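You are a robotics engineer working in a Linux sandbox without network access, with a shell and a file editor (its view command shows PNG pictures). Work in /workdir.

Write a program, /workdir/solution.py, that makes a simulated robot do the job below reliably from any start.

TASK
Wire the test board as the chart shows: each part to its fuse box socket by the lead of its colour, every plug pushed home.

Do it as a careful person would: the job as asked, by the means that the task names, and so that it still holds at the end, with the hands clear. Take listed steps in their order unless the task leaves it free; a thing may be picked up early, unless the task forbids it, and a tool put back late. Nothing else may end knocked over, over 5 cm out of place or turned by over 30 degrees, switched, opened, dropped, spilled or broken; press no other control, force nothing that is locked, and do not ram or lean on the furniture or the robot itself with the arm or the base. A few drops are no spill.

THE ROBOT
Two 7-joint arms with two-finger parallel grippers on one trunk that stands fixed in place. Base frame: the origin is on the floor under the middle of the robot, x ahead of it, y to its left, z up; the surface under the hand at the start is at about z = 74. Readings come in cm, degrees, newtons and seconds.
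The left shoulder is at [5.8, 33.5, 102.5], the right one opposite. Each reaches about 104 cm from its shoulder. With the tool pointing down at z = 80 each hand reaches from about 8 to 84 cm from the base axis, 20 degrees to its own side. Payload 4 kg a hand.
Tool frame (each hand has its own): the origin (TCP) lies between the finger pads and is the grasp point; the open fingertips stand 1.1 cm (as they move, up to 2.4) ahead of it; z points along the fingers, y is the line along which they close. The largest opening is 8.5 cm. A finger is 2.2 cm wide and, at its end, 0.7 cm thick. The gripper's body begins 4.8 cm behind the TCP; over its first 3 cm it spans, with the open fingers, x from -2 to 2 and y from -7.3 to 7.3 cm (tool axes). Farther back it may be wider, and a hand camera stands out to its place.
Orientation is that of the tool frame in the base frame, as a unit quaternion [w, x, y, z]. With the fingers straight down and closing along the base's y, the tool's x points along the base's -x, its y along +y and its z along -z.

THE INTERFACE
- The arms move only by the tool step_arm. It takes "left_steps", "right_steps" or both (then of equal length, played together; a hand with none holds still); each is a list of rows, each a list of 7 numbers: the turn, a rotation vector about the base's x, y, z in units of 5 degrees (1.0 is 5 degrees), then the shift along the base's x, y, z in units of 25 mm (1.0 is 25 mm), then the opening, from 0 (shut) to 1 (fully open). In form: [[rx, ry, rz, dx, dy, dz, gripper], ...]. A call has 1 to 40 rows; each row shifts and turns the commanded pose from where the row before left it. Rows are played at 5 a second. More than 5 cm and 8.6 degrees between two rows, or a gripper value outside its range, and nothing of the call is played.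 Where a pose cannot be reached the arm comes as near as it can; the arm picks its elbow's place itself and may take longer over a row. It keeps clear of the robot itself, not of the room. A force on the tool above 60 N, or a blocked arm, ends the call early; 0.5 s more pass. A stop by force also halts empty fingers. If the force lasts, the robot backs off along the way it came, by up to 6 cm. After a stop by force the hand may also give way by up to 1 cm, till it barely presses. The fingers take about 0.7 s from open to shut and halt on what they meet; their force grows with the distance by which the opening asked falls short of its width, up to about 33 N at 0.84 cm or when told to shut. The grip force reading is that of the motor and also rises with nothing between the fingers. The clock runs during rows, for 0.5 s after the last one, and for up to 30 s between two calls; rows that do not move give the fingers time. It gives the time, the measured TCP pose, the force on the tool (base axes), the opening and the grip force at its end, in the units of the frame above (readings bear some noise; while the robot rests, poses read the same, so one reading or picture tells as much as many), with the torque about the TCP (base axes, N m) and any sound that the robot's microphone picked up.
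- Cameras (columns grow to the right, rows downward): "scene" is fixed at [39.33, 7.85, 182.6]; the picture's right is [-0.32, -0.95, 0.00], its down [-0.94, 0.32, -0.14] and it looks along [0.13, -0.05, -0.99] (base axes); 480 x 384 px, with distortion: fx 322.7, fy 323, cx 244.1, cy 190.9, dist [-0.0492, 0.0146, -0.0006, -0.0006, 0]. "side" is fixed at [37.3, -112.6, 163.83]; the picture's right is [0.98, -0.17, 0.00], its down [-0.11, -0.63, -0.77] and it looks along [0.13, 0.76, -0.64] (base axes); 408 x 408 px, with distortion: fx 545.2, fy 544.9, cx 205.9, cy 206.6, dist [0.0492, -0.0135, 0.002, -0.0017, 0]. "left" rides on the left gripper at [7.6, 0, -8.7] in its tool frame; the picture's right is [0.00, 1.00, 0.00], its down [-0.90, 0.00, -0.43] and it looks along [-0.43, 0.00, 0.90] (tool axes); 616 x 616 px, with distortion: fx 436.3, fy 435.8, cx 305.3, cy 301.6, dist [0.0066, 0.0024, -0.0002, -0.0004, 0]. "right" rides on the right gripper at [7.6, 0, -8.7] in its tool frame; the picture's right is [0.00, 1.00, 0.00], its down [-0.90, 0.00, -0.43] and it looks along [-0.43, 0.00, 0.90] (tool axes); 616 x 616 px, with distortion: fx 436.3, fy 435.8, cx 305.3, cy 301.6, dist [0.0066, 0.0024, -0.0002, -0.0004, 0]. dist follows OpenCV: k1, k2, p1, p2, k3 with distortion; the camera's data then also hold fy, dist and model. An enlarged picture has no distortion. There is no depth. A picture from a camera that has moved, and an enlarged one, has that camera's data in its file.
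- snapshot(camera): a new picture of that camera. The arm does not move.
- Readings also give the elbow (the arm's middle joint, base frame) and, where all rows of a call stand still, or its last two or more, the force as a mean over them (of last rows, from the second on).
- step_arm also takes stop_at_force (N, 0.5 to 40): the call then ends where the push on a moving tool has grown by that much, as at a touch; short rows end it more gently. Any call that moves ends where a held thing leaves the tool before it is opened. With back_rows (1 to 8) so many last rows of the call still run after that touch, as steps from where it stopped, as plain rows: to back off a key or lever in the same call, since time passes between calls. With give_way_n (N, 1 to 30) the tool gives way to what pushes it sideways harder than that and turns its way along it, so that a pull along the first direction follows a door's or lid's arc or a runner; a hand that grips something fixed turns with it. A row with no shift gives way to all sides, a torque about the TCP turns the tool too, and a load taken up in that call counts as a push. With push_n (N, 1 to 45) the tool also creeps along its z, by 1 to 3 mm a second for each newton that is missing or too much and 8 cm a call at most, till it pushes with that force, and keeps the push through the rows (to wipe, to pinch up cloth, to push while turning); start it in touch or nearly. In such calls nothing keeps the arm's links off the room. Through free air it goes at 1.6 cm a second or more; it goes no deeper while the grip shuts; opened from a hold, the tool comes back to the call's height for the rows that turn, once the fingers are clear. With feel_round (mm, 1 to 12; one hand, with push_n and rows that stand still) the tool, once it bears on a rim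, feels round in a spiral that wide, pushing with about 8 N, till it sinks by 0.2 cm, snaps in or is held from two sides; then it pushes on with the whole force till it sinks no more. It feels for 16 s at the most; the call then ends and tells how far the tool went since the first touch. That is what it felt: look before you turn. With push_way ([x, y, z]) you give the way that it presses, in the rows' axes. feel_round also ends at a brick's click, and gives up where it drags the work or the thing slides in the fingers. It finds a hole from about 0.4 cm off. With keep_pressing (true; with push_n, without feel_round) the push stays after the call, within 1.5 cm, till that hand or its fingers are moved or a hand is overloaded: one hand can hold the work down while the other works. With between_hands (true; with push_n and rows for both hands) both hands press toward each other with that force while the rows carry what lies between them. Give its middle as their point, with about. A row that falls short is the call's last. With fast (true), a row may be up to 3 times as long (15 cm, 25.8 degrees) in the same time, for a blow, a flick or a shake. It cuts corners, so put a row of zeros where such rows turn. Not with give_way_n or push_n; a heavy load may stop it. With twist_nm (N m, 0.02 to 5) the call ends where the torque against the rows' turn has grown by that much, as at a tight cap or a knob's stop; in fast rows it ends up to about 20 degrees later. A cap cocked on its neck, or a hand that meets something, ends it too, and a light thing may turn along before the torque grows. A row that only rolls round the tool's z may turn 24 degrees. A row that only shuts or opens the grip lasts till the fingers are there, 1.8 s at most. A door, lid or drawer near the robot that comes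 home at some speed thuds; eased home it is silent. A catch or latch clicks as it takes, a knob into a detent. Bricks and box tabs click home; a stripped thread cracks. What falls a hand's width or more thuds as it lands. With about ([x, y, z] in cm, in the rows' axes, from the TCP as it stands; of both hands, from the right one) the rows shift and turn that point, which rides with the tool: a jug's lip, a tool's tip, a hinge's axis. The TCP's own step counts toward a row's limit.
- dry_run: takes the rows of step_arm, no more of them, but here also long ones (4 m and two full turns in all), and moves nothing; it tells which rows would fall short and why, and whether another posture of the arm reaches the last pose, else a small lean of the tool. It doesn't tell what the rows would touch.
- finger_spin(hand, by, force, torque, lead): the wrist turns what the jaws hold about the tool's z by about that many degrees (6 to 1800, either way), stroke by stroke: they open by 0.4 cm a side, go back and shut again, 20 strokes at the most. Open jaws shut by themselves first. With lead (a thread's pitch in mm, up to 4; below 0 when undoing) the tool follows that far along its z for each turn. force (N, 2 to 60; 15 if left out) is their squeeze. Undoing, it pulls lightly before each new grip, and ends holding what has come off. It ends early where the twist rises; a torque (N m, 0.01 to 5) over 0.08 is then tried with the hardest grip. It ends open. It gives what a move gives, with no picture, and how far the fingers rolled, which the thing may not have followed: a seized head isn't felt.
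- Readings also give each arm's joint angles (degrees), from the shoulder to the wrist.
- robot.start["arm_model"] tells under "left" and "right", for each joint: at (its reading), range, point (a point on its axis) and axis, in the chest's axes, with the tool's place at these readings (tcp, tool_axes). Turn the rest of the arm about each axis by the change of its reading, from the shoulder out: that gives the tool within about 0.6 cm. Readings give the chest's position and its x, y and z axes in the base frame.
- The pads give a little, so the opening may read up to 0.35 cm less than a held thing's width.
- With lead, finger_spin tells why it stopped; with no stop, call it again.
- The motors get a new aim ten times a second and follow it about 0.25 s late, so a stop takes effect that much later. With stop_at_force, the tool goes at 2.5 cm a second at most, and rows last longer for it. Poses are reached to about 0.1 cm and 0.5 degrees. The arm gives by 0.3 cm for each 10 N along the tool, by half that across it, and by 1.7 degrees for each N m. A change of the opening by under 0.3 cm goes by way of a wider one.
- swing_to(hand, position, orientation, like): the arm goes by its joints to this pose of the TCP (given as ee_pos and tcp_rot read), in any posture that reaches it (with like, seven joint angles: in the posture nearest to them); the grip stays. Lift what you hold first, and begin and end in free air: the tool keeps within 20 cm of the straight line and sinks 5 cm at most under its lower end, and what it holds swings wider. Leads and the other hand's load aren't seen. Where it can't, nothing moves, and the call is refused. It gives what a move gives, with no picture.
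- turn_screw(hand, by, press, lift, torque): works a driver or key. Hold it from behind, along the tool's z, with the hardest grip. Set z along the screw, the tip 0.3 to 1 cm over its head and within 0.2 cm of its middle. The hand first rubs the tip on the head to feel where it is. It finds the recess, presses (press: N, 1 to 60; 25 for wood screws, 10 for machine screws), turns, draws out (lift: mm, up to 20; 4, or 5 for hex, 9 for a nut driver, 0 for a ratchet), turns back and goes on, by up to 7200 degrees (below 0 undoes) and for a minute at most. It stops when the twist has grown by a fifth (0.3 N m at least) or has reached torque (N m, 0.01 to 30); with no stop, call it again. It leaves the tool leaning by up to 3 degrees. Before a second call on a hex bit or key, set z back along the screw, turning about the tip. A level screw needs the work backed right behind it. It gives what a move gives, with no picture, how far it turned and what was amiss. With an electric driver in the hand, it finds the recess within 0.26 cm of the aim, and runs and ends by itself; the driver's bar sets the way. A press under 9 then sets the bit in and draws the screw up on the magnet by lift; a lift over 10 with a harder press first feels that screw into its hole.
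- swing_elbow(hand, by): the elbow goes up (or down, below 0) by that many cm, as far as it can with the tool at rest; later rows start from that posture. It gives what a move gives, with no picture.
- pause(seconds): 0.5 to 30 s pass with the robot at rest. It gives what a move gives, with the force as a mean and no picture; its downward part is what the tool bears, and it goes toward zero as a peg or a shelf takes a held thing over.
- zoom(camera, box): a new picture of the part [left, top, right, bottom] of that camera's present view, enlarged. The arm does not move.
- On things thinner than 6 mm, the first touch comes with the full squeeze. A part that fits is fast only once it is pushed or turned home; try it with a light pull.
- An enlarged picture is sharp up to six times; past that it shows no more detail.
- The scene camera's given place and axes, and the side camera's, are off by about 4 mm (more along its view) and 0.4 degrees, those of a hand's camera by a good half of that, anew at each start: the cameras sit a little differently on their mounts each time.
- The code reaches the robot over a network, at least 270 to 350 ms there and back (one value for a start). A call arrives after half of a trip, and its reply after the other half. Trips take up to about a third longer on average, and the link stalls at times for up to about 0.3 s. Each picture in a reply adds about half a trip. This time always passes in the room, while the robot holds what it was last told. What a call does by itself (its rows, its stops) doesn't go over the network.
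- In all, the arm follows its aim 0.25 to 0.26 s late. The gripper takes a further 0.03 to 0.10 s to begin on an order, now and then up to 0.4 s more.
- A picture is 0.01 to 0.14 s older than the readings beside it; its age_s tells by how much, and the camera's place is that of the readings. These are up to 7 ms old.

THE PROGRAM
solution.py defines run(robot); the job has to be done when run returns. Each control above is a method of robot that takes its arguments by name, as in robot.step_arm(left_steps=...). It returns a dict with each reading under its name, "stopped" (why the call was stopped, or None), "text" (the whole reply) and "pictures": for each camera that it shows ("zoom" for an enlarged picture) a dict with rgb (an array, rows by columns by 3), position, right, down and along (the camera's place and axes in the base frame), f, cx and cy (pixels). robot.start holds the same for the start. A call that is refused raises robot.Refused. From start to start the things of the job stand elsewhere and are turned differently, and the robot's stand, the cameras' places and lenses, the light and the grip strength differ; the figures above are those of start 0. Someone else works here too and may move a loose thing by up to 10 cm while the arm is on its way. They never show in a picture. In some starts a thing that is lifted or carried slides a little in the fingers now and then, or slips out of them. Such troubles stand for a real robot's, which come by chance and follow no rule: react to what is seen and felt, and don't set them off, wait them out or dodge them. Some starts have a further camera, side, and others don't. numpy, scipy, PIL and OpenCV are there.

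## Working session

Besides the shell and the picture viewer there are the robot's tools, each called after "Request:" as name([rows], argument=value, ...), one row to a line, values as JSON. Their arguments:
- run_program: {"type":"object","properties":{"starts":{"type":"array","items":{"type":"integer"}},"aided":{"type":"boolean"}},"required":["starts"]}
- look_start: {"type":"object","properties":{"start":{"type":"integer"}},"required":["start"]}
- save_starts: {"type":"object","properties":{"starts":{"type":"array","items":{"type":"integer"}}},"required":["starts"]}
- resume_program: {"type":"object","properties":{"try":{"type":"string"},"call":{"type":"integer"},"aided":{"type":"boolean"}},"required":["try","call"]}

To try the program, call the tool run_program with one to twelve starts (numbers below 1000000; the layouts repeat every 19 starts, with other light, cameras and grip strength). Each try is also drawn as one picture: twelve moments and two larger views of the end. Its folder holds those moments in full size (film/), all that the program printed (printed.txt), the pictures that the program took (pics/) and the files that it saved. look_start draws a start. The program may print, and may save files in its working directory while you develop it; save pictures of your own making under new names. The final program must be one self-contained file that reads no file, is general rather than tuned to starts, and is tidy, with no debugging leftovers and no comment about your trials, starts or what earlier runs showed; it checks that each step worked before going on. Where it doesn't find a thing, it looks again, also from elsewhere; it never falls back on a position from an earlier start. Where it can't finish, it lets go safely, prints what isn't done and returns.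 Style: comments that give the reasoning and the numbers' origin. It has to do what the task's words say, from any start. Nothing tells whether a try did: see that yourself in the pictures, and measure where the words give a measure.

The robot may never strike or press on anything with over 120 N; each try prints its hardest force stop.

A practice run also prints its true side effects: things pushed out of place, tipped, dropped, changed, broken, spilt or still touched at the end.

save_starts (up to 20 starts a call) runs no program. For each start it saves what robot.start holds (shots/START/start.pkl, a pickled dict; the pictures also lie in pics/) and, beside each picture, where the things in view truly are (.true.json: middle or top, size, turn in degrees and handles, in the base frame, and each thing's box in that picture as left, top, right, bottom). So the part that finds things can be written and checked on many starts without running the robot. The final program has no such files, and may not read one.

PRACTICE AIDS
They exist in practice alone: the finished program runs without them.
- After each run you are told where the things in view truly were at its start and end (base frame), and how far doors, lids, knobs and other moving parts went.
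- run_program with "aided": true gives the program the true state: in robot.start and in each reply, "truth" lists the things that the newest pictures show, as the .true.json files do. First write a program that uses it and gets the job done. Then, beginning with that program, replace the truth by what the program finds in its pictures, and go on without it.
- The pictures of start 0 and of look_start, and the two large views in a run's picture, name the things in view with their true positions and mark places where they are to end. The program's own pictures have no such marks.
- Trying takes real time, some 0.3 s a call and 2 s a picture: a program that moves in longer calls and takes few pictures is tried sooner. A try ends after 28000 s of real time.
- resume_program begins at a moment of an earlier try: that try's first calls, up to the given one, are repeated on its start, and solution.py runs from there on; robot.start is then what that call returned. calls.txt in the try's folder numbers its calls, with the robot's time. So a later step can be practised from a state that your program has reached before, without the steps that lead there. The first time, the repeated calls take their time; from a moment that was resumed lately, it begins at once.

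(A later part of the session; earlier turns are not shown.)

Request:
run_program(starts=[1,2,3,5,8,9,10,11,12,13,14,15], aided=true)

```text
start 1: the program ran to its end; ended at 1021 s after 505 calls; force stops 0; side effects: none; picture: runs/016_start1/film.png
truly, at the start (base frame, cm): blue lead middle [42.7, 21.2, 74.3]; blue bullet plug middle [43.9, 38.3, 74.6], turned 176.0 degrees; blue bullet plug middle [41.6, 4.0, 74.6], turned -3.0 degrees; green lead middle [48.3, -19.7, 74.3]; green bullet plug middle [46.3, -2.6, 74.6], turned 7.0 degrees; green bullet plug middle [50.2, -36.7, 74.6], turned -174.0 degrees; orange lead middle [36.1, 10.5, 74.3]; orange bullet plug middle [36.1, 27.7, 74.6], turned 180.0 degrees; orange bullet plug middle [36.2, -6.7, 74.6], turned 1.0 degrees; yellow lead middle [49.4, 26.5, 74.3]; yellow bullet plug middle [52.2, 43.5, 74.6], turned 170.0 degrees; yellow bullet plug middle [46.8, 9.5, 74.6], turned -8.0 degrees; red lead middle [44.0, -28.2, 74.3]; red bullet plug middle [42.7, -11.1, 74.6], turned 5.0 degrees; red bullet plug middle [45.1, -45.3, 74.6], turned -177.0 degrees
truly, at the end (base frame, cm): blue lead middle [62.3, 14.9, 85.3]; blue bullet plug middle [65.5, 25.0, 78.3], turned -18.0 degrees; blue bullet plug middle [56.9, 4.0, 78.9], turned -170.0 degrees; green lead middle [57.3, 9.6, 80.6]; green bullet plug middle [56.9, 8.0, 78.9], turned 24.0 degrees; green bullet plug middle [65.5, 12.5, 78.3], turned 67.0 degrees; orange lead middle [65.6, -3.1, 81.6]; orange bullet plug middle [65.5, 0.0, 78.3], turned 70.0 degrees; orange bullet plug middle [56.9, -4.0, 78.9], turned -172.0 degrees; yellow lead middle [62.8, -8.6, 80.3]; yellow bullet plug middle [65.5, -12.4, 78.3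], turned 55.0 degrees; yellow bullet plug middle [56.9, 0.0, 78.9], turned 143.0 degrees; red lead middle [65.1, -14.4, 82.9]; red bullet plug middle [56.9, -8.0, 78.9], turned 83.0 degrees; red bullet plug middle [65.6, -24.9, 78.3], turned -178.0 degrees
board at [56.9   0.03 74.02], turned -0.1 degrees; sockets fit to 0.10 px
looking at the chart again: the chart's lettering does not match the board's
wiring in the order yellow, green, red, blue, orange
green lead: the hand has no room at the plug
green lead: the hand has no room at the plug
red lead: the hand has no room at the plug
orange lead: the hand has no room at the plug
all five leads are wired

start 2: the program ran to its end; ended at 1442 s after 748 calls; force stops 0; side effects: none; picture: runs/016_start2/film.png
truly, at the start (base frame, cm): blue lead middle [40.5, 9.6, 74.6]; blue bullet plug middle [50.1, 23.4, 74.7], turned 134.0 degrees; blue bullet plug middle [36.8, -6.6, 74.6], turned -1.0 degrees; green lead middle [44.9, -36.9, 74.3]; green bullet plug middle [42.2, -20.0, 74.6], turned 10.0 degrees; green bullet plug middle [47.5, -53.9, 74.6], turned -172.0 degrees; orange lead middle [38.0, 21.2, 74.3]; orange bullet plug middle [37.5, 38.2, 74.6], turned -177.0 degrees; orange bullet plug middle [39.6, 4.3, 74.6], turned 10.0 degrees; yellow lead middle [45.6, 10.7, 74.3]; yellow bullet plug middle [45.3, 27.9, 74.6], turned -178.0 degrees; yellow bullet plug middle [46.3, -6.5, 74.6], turned 3.0 degrees; red lead middle [38.7, -36.6, 74.3]; red bullet plug middle [37.1, -19.6, 74.6], turned 6.0 degrees; red bullet plug middle [40.1, -53.8, 74.6], turned -175.0 degrees; wiring chart middle [88.4, -2.2, 87.3], turned -92.0 degrees
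truly, at the end (base frame, cm): blue lead middle [58.3, 4.8, 84.5]; blue bullet plug middle [60.6, 15.1, 78.4], turned 39.0 degrees; blue bullet plug middle [51.9, -6.0, 78.9], turned -150.0 degrees; green lead middle [59.4, 3.0, 80.5]; green bullet plug middle [51.9, -2.0, 78.9], turned 98.0 degrees; green bullet plug middle [60.5, 2.5, 78.3], turned 105.0 degrees; orange lead middle [59.0, -12.1, 80.8]; orange bullet plug middle [60.5, -10.0, 78.3], turned 104.0 degrees; orange bullet plug middle [51.9, -14.0, 78.9], turned -104.0 degrees; yellow lead middle [57.6, -18.4, 79.2]; yellow bullet plug middle [51.9, -9.9, 79.0], turned 105.0 degrees; yellow bullet plug middle [60.5, -22.5, 78.4], turned 117.0 degrees; red lead middle [59.8, -25.1, 80.3]; red bullet plug middle [51.9, -18.1, 79.0], turned 74.0 degrees; red bullet plug middle [60.6, -35.0, 78.3], turned 151.0 degrees
board at [51.9  -9.96 74.07], turned -0.1 degrees; sockets fit to 0.20 px
wiring in the order green, blue, yellow, red, orange
green lead: the hand has no room at the plug
yellow lead: the hand has no room at the plug
yellow lead: no arm has room to take the plug
yellow lead: a move was stopped: stopped in row 2 (right hand): the held thing left the tool; the commanded pose is now the measured one
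red lead: no arm has room to take the plug
red lead: the hand has no room at the plug
orange lead: a move was stopped: stopped in row 4 (left hand): the force on the tool changed by as much as was asked; the commanded pose now lies on the row's line, as far along as the tool got
orange lead: there is no clear way for the plug
orange lead: the hand has no room at the plug
orange lead: no arm has room to take the plug
orange lead: the hand has no room at the plug
orange lead: the hand has no room at the plug
orange lead: no arm has room to take the plug
orange lead: a move was stopped: stopped in row 3 (right hand): the force on the tool changed by as much as was asked; the commanded pose now lies on the row's line, as far along as the tool got
orange lead: there is no clear way for the plug
orange lead: the hand has no room at the plug
orange lead: the hand has no room at the plug
all five leads are wired

start 3: the program ran to its end; ended at 1641 s after 821 calls; force stops 0; side effects: none; picture: runs/016_start3/film.png
truly, at the start (base frame, cm): blue lead middle [41.8, 30.2, 74.3]; blue bullet plug middle [41.2, 47.4, 74.6], turned -178.0 degrees; blue bullet plug middle [42.4, 13.1, 74.6], turned 3.0 degrees; green lead middle [38.0, -17.7, 74.3]; green bullet plug middle [38.7, -0.6, 74.6], turned -2.0 degrees; green bullet plug middle [37.1, -34.9, 74.6], turned 177.0 degrees; orange lead middle [36.6, 26.8, 74.3]; orange bullet plug middle [35.9, 44.0, 74.6], turned -178.0 degrees; orange bullet plug middle [37.4, 9.7, 74.6], turned 3.0 degrees; yellow lead middle [43.6, 22.0, 74.3]; yellow bullet plug middle [40.1, 38.7, 74.7], turned -160.0 degrees; yellow bullet plug middle [46.5, 5.1, 74.6], turned 11.0 degrees; red lead middle [48.4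, -20.1, 74.3]; red bullet plug middle [50.1, -3.1, 74.6], turned -6.0 degrees; red bullet plug middle [46.5, -37.2, 74.6], turned 173.0 degrees
truly, at the end (base frame, cm): blue lead middle [58.3, 6.6, 80.1]; blue bullet plug middle [50.9, -0.3, 75.5], turned 24.0 degrees; blue bullet plug middle [59.8, 12.0, 75.1], turned -13.0 degrees; green lead middle [63.0, 19.1, 79.3]; green bullet plug middle [56.9, 13.1, 79.0], turned 32.0 degrees; green bullet plug middle [65.5, 17.5, 78.3], turned 111.0 degrees; orange lead middle [65.7, 2.1, 81.4]; orange bullet plug middle [65.6, 5.1, 78.4], turned 74.0 degrees; orange bullet plug middle [56.9, 1.0, 78.9], turned -176.0 degrees; yellow lead middle [63.8, -3.3, 80.4]; yellow bullet plug middle [65.5, -7.5, 78.3], turned 11.0 degrees; yellow bullet plug middle [56.9, 5.0, 78.9], turned 114.0 degrees; red lead middle [64.5, -9.8, 80.5]; red bullet plug middle [56.9, -3.0, 78.9], turned 44.0 degrees; red bullet plug middle [65.5, -20.0, 78.3], turned 164.0 degrees
board at [56.89  4.98 74.05], turned 0.0 degrees; sockets fit to 0.11 px
wiring in the order red, yellow, green, blue, orange
red lead: the hand has no room at the plug
red lead: the hand has no room at the plug
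red lead: no arm has room to take the plug
yellow lead: the hand has no room at the plug
green lead: the hand has no room at the plug
blue lead: a move was stopped: stopped in row 4 (left hand): the force on the tool changed by as much as was asked; the commanded pose now lies on the row's line, as far along as the tool got
blue lead: there is no clear way for the plug
blue lead: the hand has no room at the plug
blue lead: no arm has room to take the plug
blue lead: no arm has room to take the plug
blue lead: the hand has no room at the plug
blue lead: no arm has room to take the plug
blue lead: the hand has no room at the plug
blue lead: the plug did not snap home
blue lead: there is no clear way for the plug
blue lead: the hand has no room at the plug
blue lead: no arm has room to take the plug
orange lead: no arm has room to take the plug
orange lead: the hand has no room at the plug
orange lead: the plug is no longer where it was seen
blue lead: the hand has no room at the plug
blue lead: no arm has room to take the plug
blue lead: the hand has no room at the plug
blue lead: no arm has room to take the plug
blue lead: the hand has no room at the plug
blue lead: no arm has room to take the plug
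not wired: blue

start 5: the program ran to its end; ended at 2007 s after 1071 calls; force stops 0; side effects: none; picture: runs/016_start5/film.png
truly, at the start (base frame, cm): blue lead middle [38.4, 25.2, 74.3]; blue bullet plug middle [38.7, 42.4, 74.6], turned 179.0 degrees; blue bullet plug middle [38.3, 8.1, 74.6], turned 0.0 degrees; green lead middle [44.6, -26.8, 74.3]; green bullet plug middle [44.4, -9.7, 74.6], turned 1.0 degrees; green bullet plug middle [44.6, -44.0, 74.6], turned 180.0 degrees; orange lead middle [30.1, 20.8, 74.3]; orange bullet plug middle [29.8, 37.9, 74.6], turned -179.0 degrees; orange bullet plug middle [30.6, 3.6, 74.6], turned 2.0 degrees; yellow lead middle [43.4, 25.8, 74.3]; yellow bullet plug middle [44.8, 42.9, 74.6], turned 175.0 degrees; yellow bullet plug middle [42.0, 8.7, 74.6], turned -4.0 degrees; red lead middle [37.8, -16.7, 74.3]; red bullet plug middle [43.8, -0.6, 74.6], turned -20.0 degrees; red bullet plug middle [31.6, -32.7, 74.6], turned 158.0 degrees
truly, at the end (base frame, cm): blue lead middle [54.5, 1.8, 78.4]; blue bullet plug middle [46.8, -4.9, 75.7], turned 32.0 degrees; blue bullet plug middle [53.4, 13.4, 75.4], turned 28.0 degrees; green lead middle [58.7, 13.9, 80.1]; green bullet plug middle [51.9, 8.0, 78.9], turned 103.0 degrees; green bullet plug middle [60.5, 12.5, 78.3], turned 137.0 degrees; orange lead middle [59.3, -2.9, 79.2]; orange bullet plug middle [51.9, -4.0, 78.9], turned 24.0 degrees; orange bullet plug middle [60.6, -0.1, 78.4], turned 67.0 degrees; yellow lead middle [58.1, -8.4, 79.8]; yellow bullet plug middle [60.5, -12.5, 78.3], turned -23.0 degrees; yellow bullet plug middle [51.9, 0.0, 78.9], turned -171.0 degrees; red lead middle [59.2, -13.9, 81.2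]; red bullet plug middle [51.9, -8.1, 79.0], turned 90.0 degrees; red bullet plug middle [60.5, -25.0, 78.3], turned 147.0 degrees
board at [51.92 -0.01 73.98], turned 0.0 degrees; sockets fit to 0.09 px
wiring in the order green, yellow, blue, red, orange
green lead: the hand has no room at the plug
yellow lead: the hand has no room at the plug
blue lead: the plug did not snap home
blue lead: there is no clear way for the plug
blue lead: the hand has no room at the plug
blue lead: no arm has room to take the plug
blue lead: no arm has room to take the plug
blue lead: the hand has no room at the plug
blue lead: the hand has no room at the plug
blue lead: no arm has room to take the plug
blue lead: the plug did not snap home
blue lead: there is no clear way for the plug
blue lead: the hand has no room at the plug
blue lead: no arm has room to take the plug
blue lead: the hand has no room at the plug
blue lead: no arm has room to take the plug
red lead: no arm has room to take the plug
orange lead: no arm has room to take the plug
orange lead: a move was stopped: stopped in row 3 (right hand): the force on the tool changed by as much as was asked; the commanded pose now lies on the row's line, as far along as the tool got
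orange lead: there is no clear way for the plug
orange lead: the hand has no room at the plug
orange lead: no arm has room to take the plug
orange lead: the hand has no room at the plug
orange lead: the hand has no room at the plug
orange lead: no arm has room to take the plug
orange lead: the hand has no room at the plug
orange lead: no arm has room to take the plug
orange lead: no arm has room to take the plug
orange lead: the hand has no room at the plug
blue lead: the hand has no room at the plug
blue lead: no arm has room to take the plug
blue lead: the hand has no room at the plug
blue lead: no arm has room to take the plug
blue lead: the hand has no room at the plug
blue lead: no arm has room to take the plug
blue lead: the hand has no room at the plug
blue lead: no arm has room to take the plug
blue lead: the hand has no room at the plug
blue lead: no arm has room to take the plug
blue lead: the hand has no room at the plug
blue lead: no arm has room to take the plug
not wired: blue

start 8: the program ran to its end; ended at 1600 s after 837 calls; force stops 0; side effects: none; picture: runs/016_start8/film.png
truly, at the start (base frame, cm): blue lead middle [37.4, 17.0, 74.3]; blue bullet plug middle [38.3, 34.2, 74.6], turned 177.0 degrees; blue bullet plug middle [36.6, -0.1, 74.6], turned -2.0 degrees; green lead middle [33.0, -23.0, 74.3]; green bullet plug middle [32.1, -5.9, 74.6], turned 3.0 degrees; green bullet plug middle [33.7, -40.2, 74.6], turned -179.0 degrees; orange lead middle [41.9, 27.3, 74.3]; orange bullet plug middle [40.4, 44.4, 74.6], turned 7.0 degrees; orange bullet plug middle [41.7, 10.1, 74.6], turned 175.0 degrees; yellow lead middle [44.3, 7.5, 74.3]; yellow bullet plug middle [44.7, 24.6, 74.6], turned 178.0 degrees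; yellow bullet plug middle [43.9, -9.7, 74.6], turned -2.0 degrees; red lead middle [37.1, -17.3, 74.3]; red bullet plug middle [39.7, -0.5, 74.6], turned -2.0 degrees; red bullet plug middle [31.2, -33.4, 74.6], turned 151.0 degrees; wiring chart middle [87.5, 1.1, 87.3], turned -88.0 degrees
truly, at the end (base frame, cm): blue lead middle [58.3, 9.6, 82.1]; blue bullet plug middle [60.5, 20.0, 78.3], turned 58.0 degrees; blue bullet plug middle [51.9, -1.0, 78.9], turned 7.0 degrees; green lead middle [60.3, 6.2, 80.1]; green bullet plug middle [51.9, 3.0, 78.9], turned -1.0 degrees; green bullet plug middle [60.5, 7.5, 78.3], turned 73.0 degrees; orange lead middle [56.7, -6.5, 82.2]; orange bullet plug middle [60.5, -5.0, 78.3], turned 12.0 degrees; orange bullet plug middle [51.9, -9.0, 78.9], turned -130.0 degrees; yellow lead middle [59.4, -11.8, 78.8]; yellow bullet plug middle [60.5, -17.5, 78.3], turned -41.0 degrees; yellow bullet plug middle [51.9, -5.0, 79.0], turned 101.0 degrees; red lead middle [60.3, -19.9, 82.1]; red bullet plug middle [51.9, -13.0, 78.9], turned 74.0 degrees; red bullet plug middle [60.5, -30.0, 78.3], turned 178.0 degrees
board at [51.9  -4.98 74.05], turned 0.0 degrees; sockets fit to 0.11 px
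wiring in the order yellow, orange, red, green, blue
yellow lead: the hand has no room at the plug
yellow lead: the hand has no room at the plug
orange lead: a move was stopped: stopped in row 4 (left hand): the force on the tool changed by as much as was asked; the commanded pose now lies on the row's line, as far along as the tool got
orange lead: there is no clear way for the plug
orange lead: the hand has no room at the plug
orange lead: no arm has room to take the plug
orange lead: the hand has no room at the plug
orange lead: the hand has no room at the plug
orange lead: the hand has no room at the plug
orange lead: no arm has room to take the plug
orange lead: the hand has no room at the plug
orange lead: no arm has room to take the plug
orange lead: no arm has room to take the plug
red lead: the plug lies too steeply
green lead: the hand has no room at the plug
blue lead: a move was stopped: stopped in row 3 (left hand): the force on the tool changed by as much as was asked; the commanded pose now lies on the row's line, as far along as the tool got
blue lead: there is no clear way for the plug
blue lead: the hand has no room at the plug
blue lead: no arm has room to take the plug
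all five leads are wired

start 9: the program ran to its end; ended at 1699 s after 809 calls; force stops 0; side effects: none; picture: runs/016_start9/film.png
truly, at the start (base frame, cm): blue lead middle [37.2, 22.7, 74.3]; blue bullet plug middle [36.4, 39.9, 74.6], turned -178.0 degrees; blue bullet plug middle [38.2, 5.6, 74.6], turned 4.0 degrees; green lead middle [45.3, -28.4, 74.3]; green bullet plug middle [43.1, -11.4, 74.6], turned 8.0 degrees; green bullet plug middle [47.4, -45.5, 74.6], turned -173.0 degrees; orange lead middle [33.5, 13.5, 74.3]; orange bullet plug middle [34.4, 30.6, 74.6], turned 177.0 degrees; orange bullet plug middle [32.8, -3.7, 74.6], turned -2.0 degrees; yellow lead middle [45.3, 27.2, 74.3]; yellow bullet plug middle [47.6, 44.3, 74.6], turned 172.0 degrees; yellow bullet plug middle [43.1, 10.2, 74.6], turned -7.0 degrees; red lead middle [36.6, -18.3, 74.3]; red bullet plug middle [40.4, -1.6, 74.6], turned -12.0 degrees; red bullet plug middle [32.7, -35.0, 74.6], turned 166.0 degrees
truly, at the end (base frame, cm): blue lead middle [58.9, 14.1, 83.5]; blue bullet plug middle [60.6, 25.1, 78.4], turned 85.0 degrees; blue bullet plug middle [51.9, 4.0, 78.9], turned 118.0 degrees; green lead middle [36.0, -38.1, 75.3]; green bullet plug middle [42.0, -39.0, 75.4], turned 37.0 degrees; green bullet plug middle [41.8, -38.0, 74.6], turned 100.0 degrees; orange lead middle [60.7, -3.2, 81.8]; orange bullet plug middle [60.5, 0.0, 78.3], turned 64.0 degrees; orange bullet plug middle [51.9, -4.0, 78.9], turned -169.0 degrees; yellow lead middle [57.5, -9.0, 80.3]; yellow bullet plug middle [60.6, -12.5, 78.3], turned 34.0 degrees; yellow bullet plug middle [51.9, 0.0, 79.0], turned 129.0 degrees; red lead middle [59.9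, -14.3, 82.5]; red bullet plug middle [51.9, -8.0, 78.9], turned 63.0 degrees; red bullet plug middle [60.5, -25.0, 78.3], turned -128.0 degrees
board at [51.92  0.02 74.  ], turned 0.2 degrees; sockets fit to 0.12 px
wiring in the order yellow, green, blue, red, orange
yellow lead: the hand has no room at the plug
green lead: the hand has no room at the plug
green lead: no arm has room to take the plug
green lead: no arm has room to take the plug
green lead: no arm has room to take the plug
green lead: the hand has no room at the plug
green lead: the plug is no longer where it was seen
green lead: the plug moved between two looks
orange lead: the hand has no room at the plug
green lead: the hand has no room at the plug
green lead: the plug is no longer where it was seen
green lead: the plug is no longer where it was seen
green lead: the hand has no room at the plug
green lead: the plug moved between two looks
green lead: the plug moved between two looks
green lead: the hand has no room at the plug
green lead: the plug moved between two looks
green lead: the plug is no longer where it was seen
not wired: green

start 10: the program ran to its end; ended at 2162 s after 1120 calls; force stops 0; side effects: none; picture: runs/016_start10/film.png
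truly, at the start (base frame, cm): blue lead middle [42.6, 15.7, 74.3]; blue bullet plug middle [43.9, 32.9, 74.6], turned 175.0 degrees; blue bullet plug middle [41.3, -1.4, 74.6], turned -4.0 degrees; green lead middle [50.7, -25.2, 74.3]; green bullet plug middle [50.3, -8.0, 74.6], turned 2.0 degrees; green bullet plug middle [50.9, -42.4, 74.6], turned -180.0 degrees; orange lead middle [37.2, 6.1, 74.3]; orange bullet plug middle [37.9, 23.2, 74.6], turned 177.0 degrees; orange bullet plug middle [36.7, -11.1, 74.6], turned -1.0 degrees; yellow lead middle [49.1, 16.9, 74.3]; yellow bullet plug middle [49.0, 34.1, 74.6], turned -180.0 degrees; yellow bullet plug middle [49.4, -0.3, 74.6], turned 1.0 degrees; red lead middle [35.6, -21.9, 74.3]; red bullet plug middle [35.6, -4.7, 74.6], turned 0.0 degrees; red bullet plug middle [35.4, -39.1, 74.6], turned 179.0 degrees
truly, at the end (base frame, cm): blue lead middle [60.5, -2.6, 78.0]; blue bullet plug middle [53.6, -2.6, 78.3], turned -10.0 degrees; blue bullet plug middle [59.3, 6.0, 75.5], turned -36.0 degrees; green lead middle [61.9, 1.2, 79.3]; green bullet plug middle [56.9, -2.0, 79.0], turned -147.0 degrees; green bullet plug middle [65.6, 2.6, 78.4], turned -94.0 degrees; orange lead middle [65.6, -12.7, 81.2]; orange bullet plug middle [65.5, -10.0, 78.3], turned 92.0 degrees; orange bullet plug middle [56.9, -14.0, 78.9], turned -174.0 degrees; yellow lead middle [62.1, -17.6, 79.7]; yellow bullet plug middle [65.5, -22.5, 78.3], turned 177.0 degrees; yellow bullet plug middle [56.9, -10.0, 78.9], turned 48.0 degrees; red lead middle [64.4, -24.4, 80.7]; red bullet plug middle [56.9, -18.0, 78.9], turned 62.0 degrees; red bullet plug middle [65.5, -35.0, 78.3], turned -156.0 degrees
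board at [56.9  -9.99 74.07], turned -0.0 degrees; sockets fit to 0.14 px
wiring in the order green, yellow, blue, orange, red
green lead: the hand has no room at the plug
green lead: no arm has room to take the plug
green lead: the hand has no room at the plug
green lead: the hand has no room at the plug
green lead: no arm has room to take the plug
green lead: the hand has no room at the plug
green lead: no arm has room to take the plug
green lead: the hand has no room at the plug
green lead: no arm has room to take the plug
yellow lead: the hand has no room at the plug
yellow lead: no arm has room to take the plug
yellow lead: no arm has room to take the plug
yellow lead: a cable lies too close to the plug
yellow lead: the hand has no room at the plug
blue lead: no arm has room to take the plug
blue lead: a move was stopped: stopped in row 4 (left hand): the force on the tool changed by as much as was asked; the commanded pose now lies on the row's line, as far along as the tool got
blue lead: there is no clear way for the plug
blue lead: the hand has no room at the plug
blue lead: no arm has room to take the plug
blue lead: no arm has room to take the plug
blue lead: the hand has no room at the plug
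blue lead: the hand has no room at the plug
blue lead: no arm has room to take the plug
blue lead: a move was stopped: stopped in row 4 (left hand): the force on the tool changed by as much as was asked; the commanded pose now lies on the row's line, as far along as the tool got
blue lead: there is no clear way for the plug
blue lead: the hand has no room at the plug
blue lead: no arm has room to take the plug
orange lead: a cable lies too close to the plug
orange lead: the hand has no room at the plug
blue lead: the hand has no room at the plug
blue lead: no arm has room to take the plug
blue lead: the hand has no room at the plug
blue lead: no arm has room to take the plug
blue lead: the hand has no room at the plug
blue lead: no arm has room to take the plug
blue lead: the hand has no room at the plug
blue lead: no arm has room to take the plug
blue lead: the hand has no room at the plug
blue lead: no arm has room to take the plug
blue lead: the hand has no room at the plug
blue lead: no arm has room to take the plug
not wired: blue

start 11: the program ran to its end; ended at 2474 s after 1176 calls; force stops 0; side effects: none; picture: runs/016_start11/film.png
truly, at the start (base frame, cm): blue lead middle [35.8, 31.7, 74.4]; blue bullet plug middle [42.1, 47.6, 74.6], turned 159.0 degrees; blue bullet plug middle [32.7, 15.3, 74.6], turned 0.0 degrees; green lead middle [37.5, -10.6, 74.3]; green bullet plug middle [38.6, 6.5, 74.6], turned -3.0 degrees; green bullet plug middle [36.3, -27.8, 74.6], turned 175.0 degrees; orange lead middle [26.0, 26.2, 74.3]; orange bullet plug middle [25.4, 43.3, 74.6], turned -178.0 degrees; orange bullet plug middle [26.8, 9.0, 74.6], turned 3.0 degrees; yellow lead middle [36.2, 33.7, 74.3]; yellow bullet plug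 middle [36.6, 50.7, 74.6], turned 166.0 degrees; yellow bullet plug middle [40.0, 17.1, 74.6], turned 19.0 degrees; red lead middle [29.4, -13.4, 74.3]; red bullet plug middle [30.6, 3.7, 74.6], turned -4.0 degrees; red bullet plug middle [28.0, -30.6, 74.6], turned 175.0 degrees
truly, at the end (base frame, cm): blue lead middle [51.5, 24.3, 80.9]; blue bullet plug middle [55.5, 35.0, 78.3], turned -161.0 degrees; blue bullet plug middle [46.9, 14.0, 78.9], turned 157.0 degrees; green lead middle [50.4, 24.6, 83.4]; green bullet plug middle [46.9, 18.0, 78.9], turned 28.0 degrees; green bullet plug middle [55.5, 22.5, 78.3], turned -122.0 degrees; orange lead middle [26.0, 26.2, 74.3]; orange bullet plug middle [25.4, 43.3, 74.7], turned -178.0 degrees; orange bullet plug middle [26.8, 9.0, 74.6], turned 3.0 degrees; yellow lead middle [52.5, 5.5, 85.5]; yellow bullet plug middle [46.9, 10.0, 78.9], turned 136.0 degrees; yellow bullet plug middle [55.5, -2.5, 78.4], turned 6.0 degrees; red lead middle [54.8, -5.8, 81.7]; red bullet plug middle [46.9, 2.0, 78.9], turned 4.0 degrees; red bullet plug middle [55.5, -15.0, 78.3], turned -69.0 degrees
board at [46.91  9.98 74.02], turned -0.0 degrees; sockets fit to 0.10 px
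wiring in the order green, blue, yellow, red, orange
green lead: the hand has no room at the plug
green lead: the hand has no room at the plug
green lead: the hand has no room at the plug
green lead: there is no clear way for the plug
green lead: the hand has no room at the plug
green lead: the hand has no room at the plug
blue lead: no arm has room to take the plug
blue lead: no arm has room to take the plug
blue lead: no arm has room to take the plug
blue lead: no arm has room to take the plug
blue lead: no arm has room to take the plug
blue lead: no arm has room to take the plug
blue lead: no arm has room to take the plug
yellow lead: the hand has no room at the plug
yellow lead: no arm has room to take the plug
yellow lead: the hand has no room at the plug
yellow lead: no arm has room to take the plug
yellow lead: the fingers shut to 0.19 cm, not on a plug alone
yellow lead: the hand has no room at the plug
orange lead: no arm has room to take the plug
orange lead: no arm has room to take the plug
orange lead: no arm has room to take the plug
orange lead: no arm has room to take the plug
green lead: the hand has no room at the plug
green lead: no arm has room to take the plug
green lead: there is no clear way for the plug
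green lead: no arm has room to take the plug
green lead: no arm has room to take the plug
green lead: no arm has room to take the plug
green lead: no arm has room to take the plug
green lead: the hand has no room at the plug
orange lead: no arm has room to take the plug
orange lead: no arm has room to take the plug
orange lead: no arm has room to take the plug
orange lead: no arm has room to take the plug
orange lead: no arm has room to take the plug
orange lead: no arm has room to take the plug
orange lead: no arm has room to take the plug
orange lead: no arm has room to take the plug
orange lead: no arm has room to take the plug
orange lead: no arm has room to take the plug
orange lead: no arm has room to take the plug
orange lead: no arm has room to take the plug
not wired: orange

start 12: the program ran to its end; ended at 2159 s after 1087 calls; force stops 0; side effects: none; picture: runs/016_start12/film.png
truly, at the start (base frame, cm): blue lead middle [39.2, 8.6, 74.3]; blue bullet plug middle [39.9, 25.7, 74.6], turned -13.0 degrees; blue bullet plug middle [40.9, -8.5, 74.6], turned -176.0 degrees; green lead middle [55.9, -23.8, 74.3]; green bullet plug middle [56.2, -6.6, 74.6], turned -1.0 degrees; green bullet plug middle [55.9, -41.0, 74.6], turned 179.0 degrees; orange lead middle [42.8, 21.0, 74.3]; orange bullet plug middle [42.5, 38.1, 74.6], turned 178.0 degrees; orange bullet plug middle [41.6, 3.9, 74.6], turned -12.0 degrees; yellow lead middle [52.8, 19.7, 74.3]; yellow bullet plug middle [52.9, 36.8, 74.6], turned 179.0 degrees; yellow bullet plug middle [52.8, 2.5, 74.6], turned 1.0 degrees; red lead middle [48.5, -20.4, 74.3]; red bullet plug middle [49.1, -3.2, 74.6], turned -2.0 degrees; red bullet plug middle [47.7, -37.6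, 74.6], turned 177.0 degrees
truly, at the end (base frame, cm): blue lead middle [84.3, 6.1, 75.8]; blue bullet plug middle [85.4, 7.3, 75.2], turned -116.0 degrees; blue bullet plug middle [86.4, 15.3, 75.1], turned -82.0 degrees; green lead middle [64.4, 3.4, 82.4]; green bullet plug middle [70.5, 7.5, 78.3], turned -78.0 degrees; green bullet plug middle [62.0, 3.1, 79.0], turned -111.0 degrees; orange lead middle [64.9, -7.6, 83.2]; orange bullet plug middle [61.9, -9.0, 78.9], turned -10.0 degrees; orange bullet plug middle [70.5, -5.0, 78.3], turned -177.0 degrees; yellow lead middle [67.9, -13.3, 80.4]; yellow bullet plug middle [70.5, -17.5, 78.3], turned 32.0 degrees; yellow bullet plug middle [61.9, -4.9, 79.0], turned 175.0 degrees; red lead middle [69.2, -19.3, 80.9]; red bullet plug middle [61.9, -13.0, 78.9], turned 61.0 degrees; red bullet plug middle [70.5, -30.0, 78.3], turned -125.0 degrees
board at [61.91 -4.99 74.06], turned 0.0 degrees; sockets fit to 0.10 px
wiring in the order green, yellow, red, orange, blue
green lead: the hand has no room at the plug
green lead: no arm has room to take the plug
green lead: the hand has no room at the plug
yellow lead: the hand has no room at the plug
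red lead: no arm has room to take the plug
orange lead: no arm has room to take the plug
orange lead: no arm has room to take the plug
orange lead: no arm has room to take the plug
orange lead: a cable lies too close to the plug
orange lead: no arm has room to take the plug
blue lead: a move was stopped: stopped in row 4 (left hand): the force on the tool changed by as much as was asked; the commanded pose now lies on the row's line, as far along as the tool got
blue lead: there is no clear way for the plug
blue lead: the hand has no room at the plug
blue lead: no arm has room to take the plug
blue lead: no arm has room to take the plug
blue lead: the hand has no room at the plug
blue lead: no arm has room to take the plug
blue lead: the hand has no room at the plug
blue lead: the plug did not snap home
blue lead: there is no clear way for the plug
orange lead: the hand has no room at the plug
not wired: blue

start 13: the program ran to its end; ended at 1515 s after 777 calls; force stops 0; side effects: none; picture: runs/016_start13/film.png
truly, at the start (base frame, cm): blue lead middle [38.6, 36.8, 74.3]; blue bullet plug middle [39.0, 54.0, 74.6], turned 178.0 degrees; blue bullet plug middle [38.4, 19.7, 74.6], turned 0.0 degrees; green lead middle [35.0, -4.0, 74.3]; green bullet plug middle [37.6, 12.9, 74.6], turned -8.0 degrees; green bullet plug middle [32.3, -21.0, 74.6], turned 171.0 degrees; orange lead middle [32.8, 26.3, 74.3]; orange bullet plug middle [34.4, 43.4, 74.6], turned 174.0 degrees; orange bullet plug middle [31.3, 9.2, 74.6], turned -4.0 degrees; yellow lead middle [43.8, 28.3, 74.3]; yellow bullet plug middle [45.1, 45.5, 74.6], turned 175.0 degrees; yellow bullet plug middle [42.6, 11.2, 74.6], turned -4.0 degrees; red lead middle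 [43.6, -18.4, 74.3]; red bullet plug middle [38.8, -1.9, 74.6], turned 17.0 degrees; red bullet plug middle [48.3, -35.0, 74.6], turned -165.0 degrees
truly, at the end (base frame, cm): blue lead middle [55.4, 15.8, 78.6]; blue bullet plug middle [46.0, 14.9, 75.1], turned 12.0 degrees; blue bullet plug middle [55.5, 22.0, 75.5], turned 15.0 degrees; green lead middle [57.9, 24.1, 79.3]; green bullet plug middle [51.9, 17.9, 79.0], turned 59.0 degrees; green bullet plug middle [60.5, 22.5, 78.3], turned 107.0 degrees; orange lead middle [56.8, 8.2, 83.0]; orange bullet plug middle [60.5, 10.0, 78.3], turned 6.0 degrees; orange bullet plug middle [51.9, 6.0, 78.9], turned -176.0 degrees; yellow lead middle [57.8, 1.1, 80.3]; yellow bullet plug middle [60.5, -2.5, 78.3], turned 41.0 degrees; yellow bullet plug middle [51.9, 10.0, 78.9], turned 114.0 degrees; red lead middle [59.7, -5.3, 84.6]; red bullet plug middle [51.9, 2.0, 78.9], turned 70.0 degrees; red bullet plug middle [60.5, -15.0, 78.3], turned 105.0 degrees
board at [51.89  9.96 74.04], turned -0.0 degrees; sockets fit to 0.13 px
wiring in the order yellow, red, green, blue, orange
yellow lead: the hand has no room at the plug
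red lead: the hand has no room at the plug
green lead: the hand has no room at the plug
blue lead: a move was stopped: stopped in row 3 (left hand): the force on the tool changed by as much as was asked; the commanded pose now lies on the row's line, as far along as the tool got
blue lead: there is no clear way for the plug
blue lead: the hand has no room at the plug
blue lead: no arm has room to take the plug
blue lead: the hand has no room at the plug
blue lead: the hand has no room at the plug
blue lead: no arm has room to take the plug
blue lead: the hand has no room at the plug
blue lead: a move was stopped: stopped in row 3 (left hand): the force on the tool changed by as much as was asked; the commanded pose now lies on the row's line, as far along as the tool got
blue lead: there is no clear way for the plug
blue lead: the hand has no room at the plug
blue lead: no arm has room to take the plug
orange lead: no arm has room to take the plug
orange lead: the hand has no room at the plug
blue lead: the hand has no room at the plug
blue lead: no arm has room to take the plug
blue lead: the hand has no room at the plug
blue lead: no arm has room to take the plug
blue lead: the hand has no room at the plug
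blue lead: no arm has room to take the plug
blue lead: the hand has no room at the plug
blue lead: no arm has room to take the plug
blue lead: the hand has no room at the plug
blue lead: no arm has room to take the plug
blue lead: the hand has no room at the plug
blue lead: no arm has room to take the plug
not wired: blue

start 14: the program ran to its end; ended at 1506 s after 796 calls; force stops 0; side effects: none; picture: runs/016_start14/film.png
truly, at the start (base frame, cm): blue lead middle [51.2, 30.4, 74.3]; blue bullet plug middle [53.8, 47.3, 74.6], turned 171.0 degrees; blue bullet plug middle [48.6, 13.4, 74.6], turned -8.0 degrees; green lead middle [41.7, -21.3, 74.3]; green bullet plug middle [36.8, -4.8, 74.6], turned 16.0 degrees; green bullet plug middle [47.1, -37.6, 74.6], turned -164.0 degrees; orange lead middle [36.9, 21.5, 74.3]; orange bullet plug middle [35.4, 38.6, 74.6], turned -176.0 degrees; orange bullet plug middle [38.4, 4.4, 74.6], turned 6.0 degrees; yellow lead middle [46.9, 22.7, 74.3]; yellow bullet plug middle [49.6, 39.7, 74.6], turned 171.0 degrees; yellow bullet plug middle [44.3, 5.7, 74.6], turned -8.0 degrees; red lead middle [42.7, -20.7, 74.4]; red bullet plug middle [45.0, -3.8, 74.6], turned 174.0 degrees; red bullet plug middle [41.1, -37.7, 74.6], turned 0.0 degrees; wiring chart middle [92.1, -7.7, 87.3], turned -89.0 degrees
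truly, at the end (base frame, cm): blue lead middle [60.1, 7.6, 78.4]; blue bullet plug middle [54.5, 3.9, 78.3], turned -32.0 degrees; blue bullet plug middle [59.6, 16.8, 75.2], turned -56.0 degrees; green lead middle [62.3, 14.2, 79.5]; green bullet plug middle [56.8, 8.1, 79.0], turned -12.0 degrees; green bullet plug middle [65.5, 12.5, 78.3], turned 135.0 degrees; orange lead middle [65.7, -3.1, 81.8]; orange bullet plug middle [65.5, 0.0, 78.3], turned 72.0 degrees; orange bullet plug middle [56.9, -4.0, 78.9], turned -172.0 degrees; yellow lead middle [63.0, -8.6, 80.4]; yellow bullet plug middle [65.5, -12.5, 78.3], turned 50.0 degrees; yellow bullet plug middle [56.9, 0.0, 78.9], turned 143.0 degrees; red lead middle [64.5, -16.0, 80.6]; red bullet plug middle [56.9, -8.0, 78.9], turned 66.0 degrees; red bullet plug middle [65.6, -25.0, 78.3], turned 160.0 degrees
board at [56.89 -0.02 74.02], turned 0.0 degrees; sockets fit to 0.10 px
wiring in the order yellow, red, green, blue, orange
yellow lead: the hand has no room at the plug
red lead: no arm has room to take the plug
red lead: no arm has room to take the plug
green lead: the hand has no room at the plug
blue lead: a move was stopped: stopped in row 4 (left hand): the force on the tool changed by as much as was asked; the commanded pose now lies on the row's line, as far along as the tool got
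blue lead: there is no clear way for the plug
blue lead: the hand has no room at the plug
blue lead: no arm has room to take the plug
blue lead: the hand has no room at the plug
blue lead: the hand has no room at the plug
blue lead: no arm has room to take the plug
blue lead: no arm has room to take the plug
blue lead: the hand has no room at the plug
blue lead: no arm has room to take the plug
blue lead: the hand has no room at the plug
blue lead: the hand has no room at the plug
blue lead: no arm has room to take the plug
blue lead: no arm has room to take the plug
blue lead: a move was stopped: stopped in row 3 (left hand): the force on the tool changed by as much as was asked; the commanded pose now lies on the row's line, as far along as the tool got
blue lead: there is no clear way for the plug
blue lead: the hand has no room at the plug
blue lead: no arm has room to take the plug
blue lead: the hand has no room at the plug
blue lead: no arm has room to take the plug
orange lead: no arm has room to take the plug
blue lead: the hand has no room at the plug
blue lead: no arm has room to take the plug
blue lead: the hand has no room at the plug
blue lead: no arm has room to take the plug
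blue lead: the hand has no room at the plug
blue lead: no arm has room to take the plug
blue lead: the hand has no room at the plug
blue lead: no arm has room to take the plug
blue lead: the hand has no room at the plug
blue lead: no arm has room to take the plug
blue lead: the hand has no room at the plug
blue lead: no arm has room to take the plug
not wired: blue

start 15: the program ran to its end; ended at 2352 s after 1221 calls; force stops 0; side effects: none; picture: runs/016_start15/film.png
truly, at the start (base frame, cm): blue lead middle [36.2, 14.2, 74.3]; blue bullet plug middle [39.9, 31.0, 74.6], turned 167.0 degrees; blue bullet plug middle [32.6, -2.5, 74.6], turned -12.0 degrees; green lead middle [44.9, -19.2, 74.3]; green bullet plug middle [43.1, -2.2, 74.7], turned 8.0 degrees; green bullet plug middle [47.0, -36.3, 74.7], turned -178.0 degrees; orange lead middle [40.7, 22.6, 74.3]; orange bullet plug middle [46.6, 38.8, 74.6], turned 160.0 degrees; orange bullet plug middle [35.0, 6.4, 74.6], turned -19.0 degrees; yellow lead middle [40.9, 27.2, 74.4]; yellow bullet plug middle [40.5, 44.4, 74.6], turned -179.0 degrees; yellow bullet plug middle [41.7, 10.1, 74.6], turned 1.0 degrees; red lead middle [41.7, -28.0, 74.3]; red bullet plug middle [46.8, -11.6, 75.0], turned -11.0 degrees; red bullet plug middle [37.4, -44.7, 74.7], turned 164.0 degrees
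truly, at the end (base frame, cm): blue lead middle [55.2, 16.3, 80.6]; blue bullet plug middle [60.5, 25.1, 78.3], turned -139.0 degrees; blue bullet plug middle [51.9, 4.1, 79.0], turned 104.0 degrees; green lead middle [58.7, 10.3, 79.7]; green bullet plug middle [60.5, 12.5, 78.3], turned -66.0 degrees; green bullet plug middle [51.9, 8.0, 78.9], turned 36.0 degrees; orange lead middle [60.9, -3.1, 81.6]; orange bullet plug middle [60.5, 0.0, 78.3], turned 33.0 degrees; orange bullet plug middle [51.9, -4.0, 78.9], turned -171.0 degrees; yellow lead middle [57.4, -9.5, 80.6]; yellow bullet plug middle [60.5, -12.5, 78.3], turned 25.0 degrees; yellow bullet plug middle [51.9, 0.0, 78.9], turned 175.0 degrees; red lead middle [58.6, -14.2, 80.6]; red bullet plug middle [51.9, -8.0, 78.9], turned 90.0 degrees; red bullet plug middle [60.5, -25.0, 78.3], turned -116.0 degrees
board at [51.9   0.   74.06], turned -0.0 degrees; sockets fit to 0.09 px
wiring in the order red, green, yellow, orange, blue
red lead: the hand has no room at the plug
green lead: the hand has no room at the plug
green lead: the hand has no room at the plug
orange lead: a cable lies too close to the plug
orange lead: the hand has no room at the plug
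blue lead: a move was stopped: stopped in row 3 (left hand): the force on the tool changed by as much as was asked; the commanded pose now lies on the row's line, as far along as the tool got
blue lead: there is no clear way for the plug
blue lead: the hand has no room at the plug
blue lead: no arm has room to take the plug
blue lead: no arm has room to take the plug
blue lead: the hand has no room at the plug
blue lead: the hand has no room at the plug
blue lead: no arm has room to take the plug
blue lead: no arm has room to take the plug
blue lead: the fingers shut to 0.27 cm, not on a plug alone
blue lead: no arm has room to take the plug
blue lead: the hand has no room at the plug
green lead: no arm has room to take the plug
green lead: the hand has no room at the plug
green lead: the hand has no room at the plug
green lead: no arm has room to take the plug
green lead: the hand has no room at the plug
all five leads are wired
```

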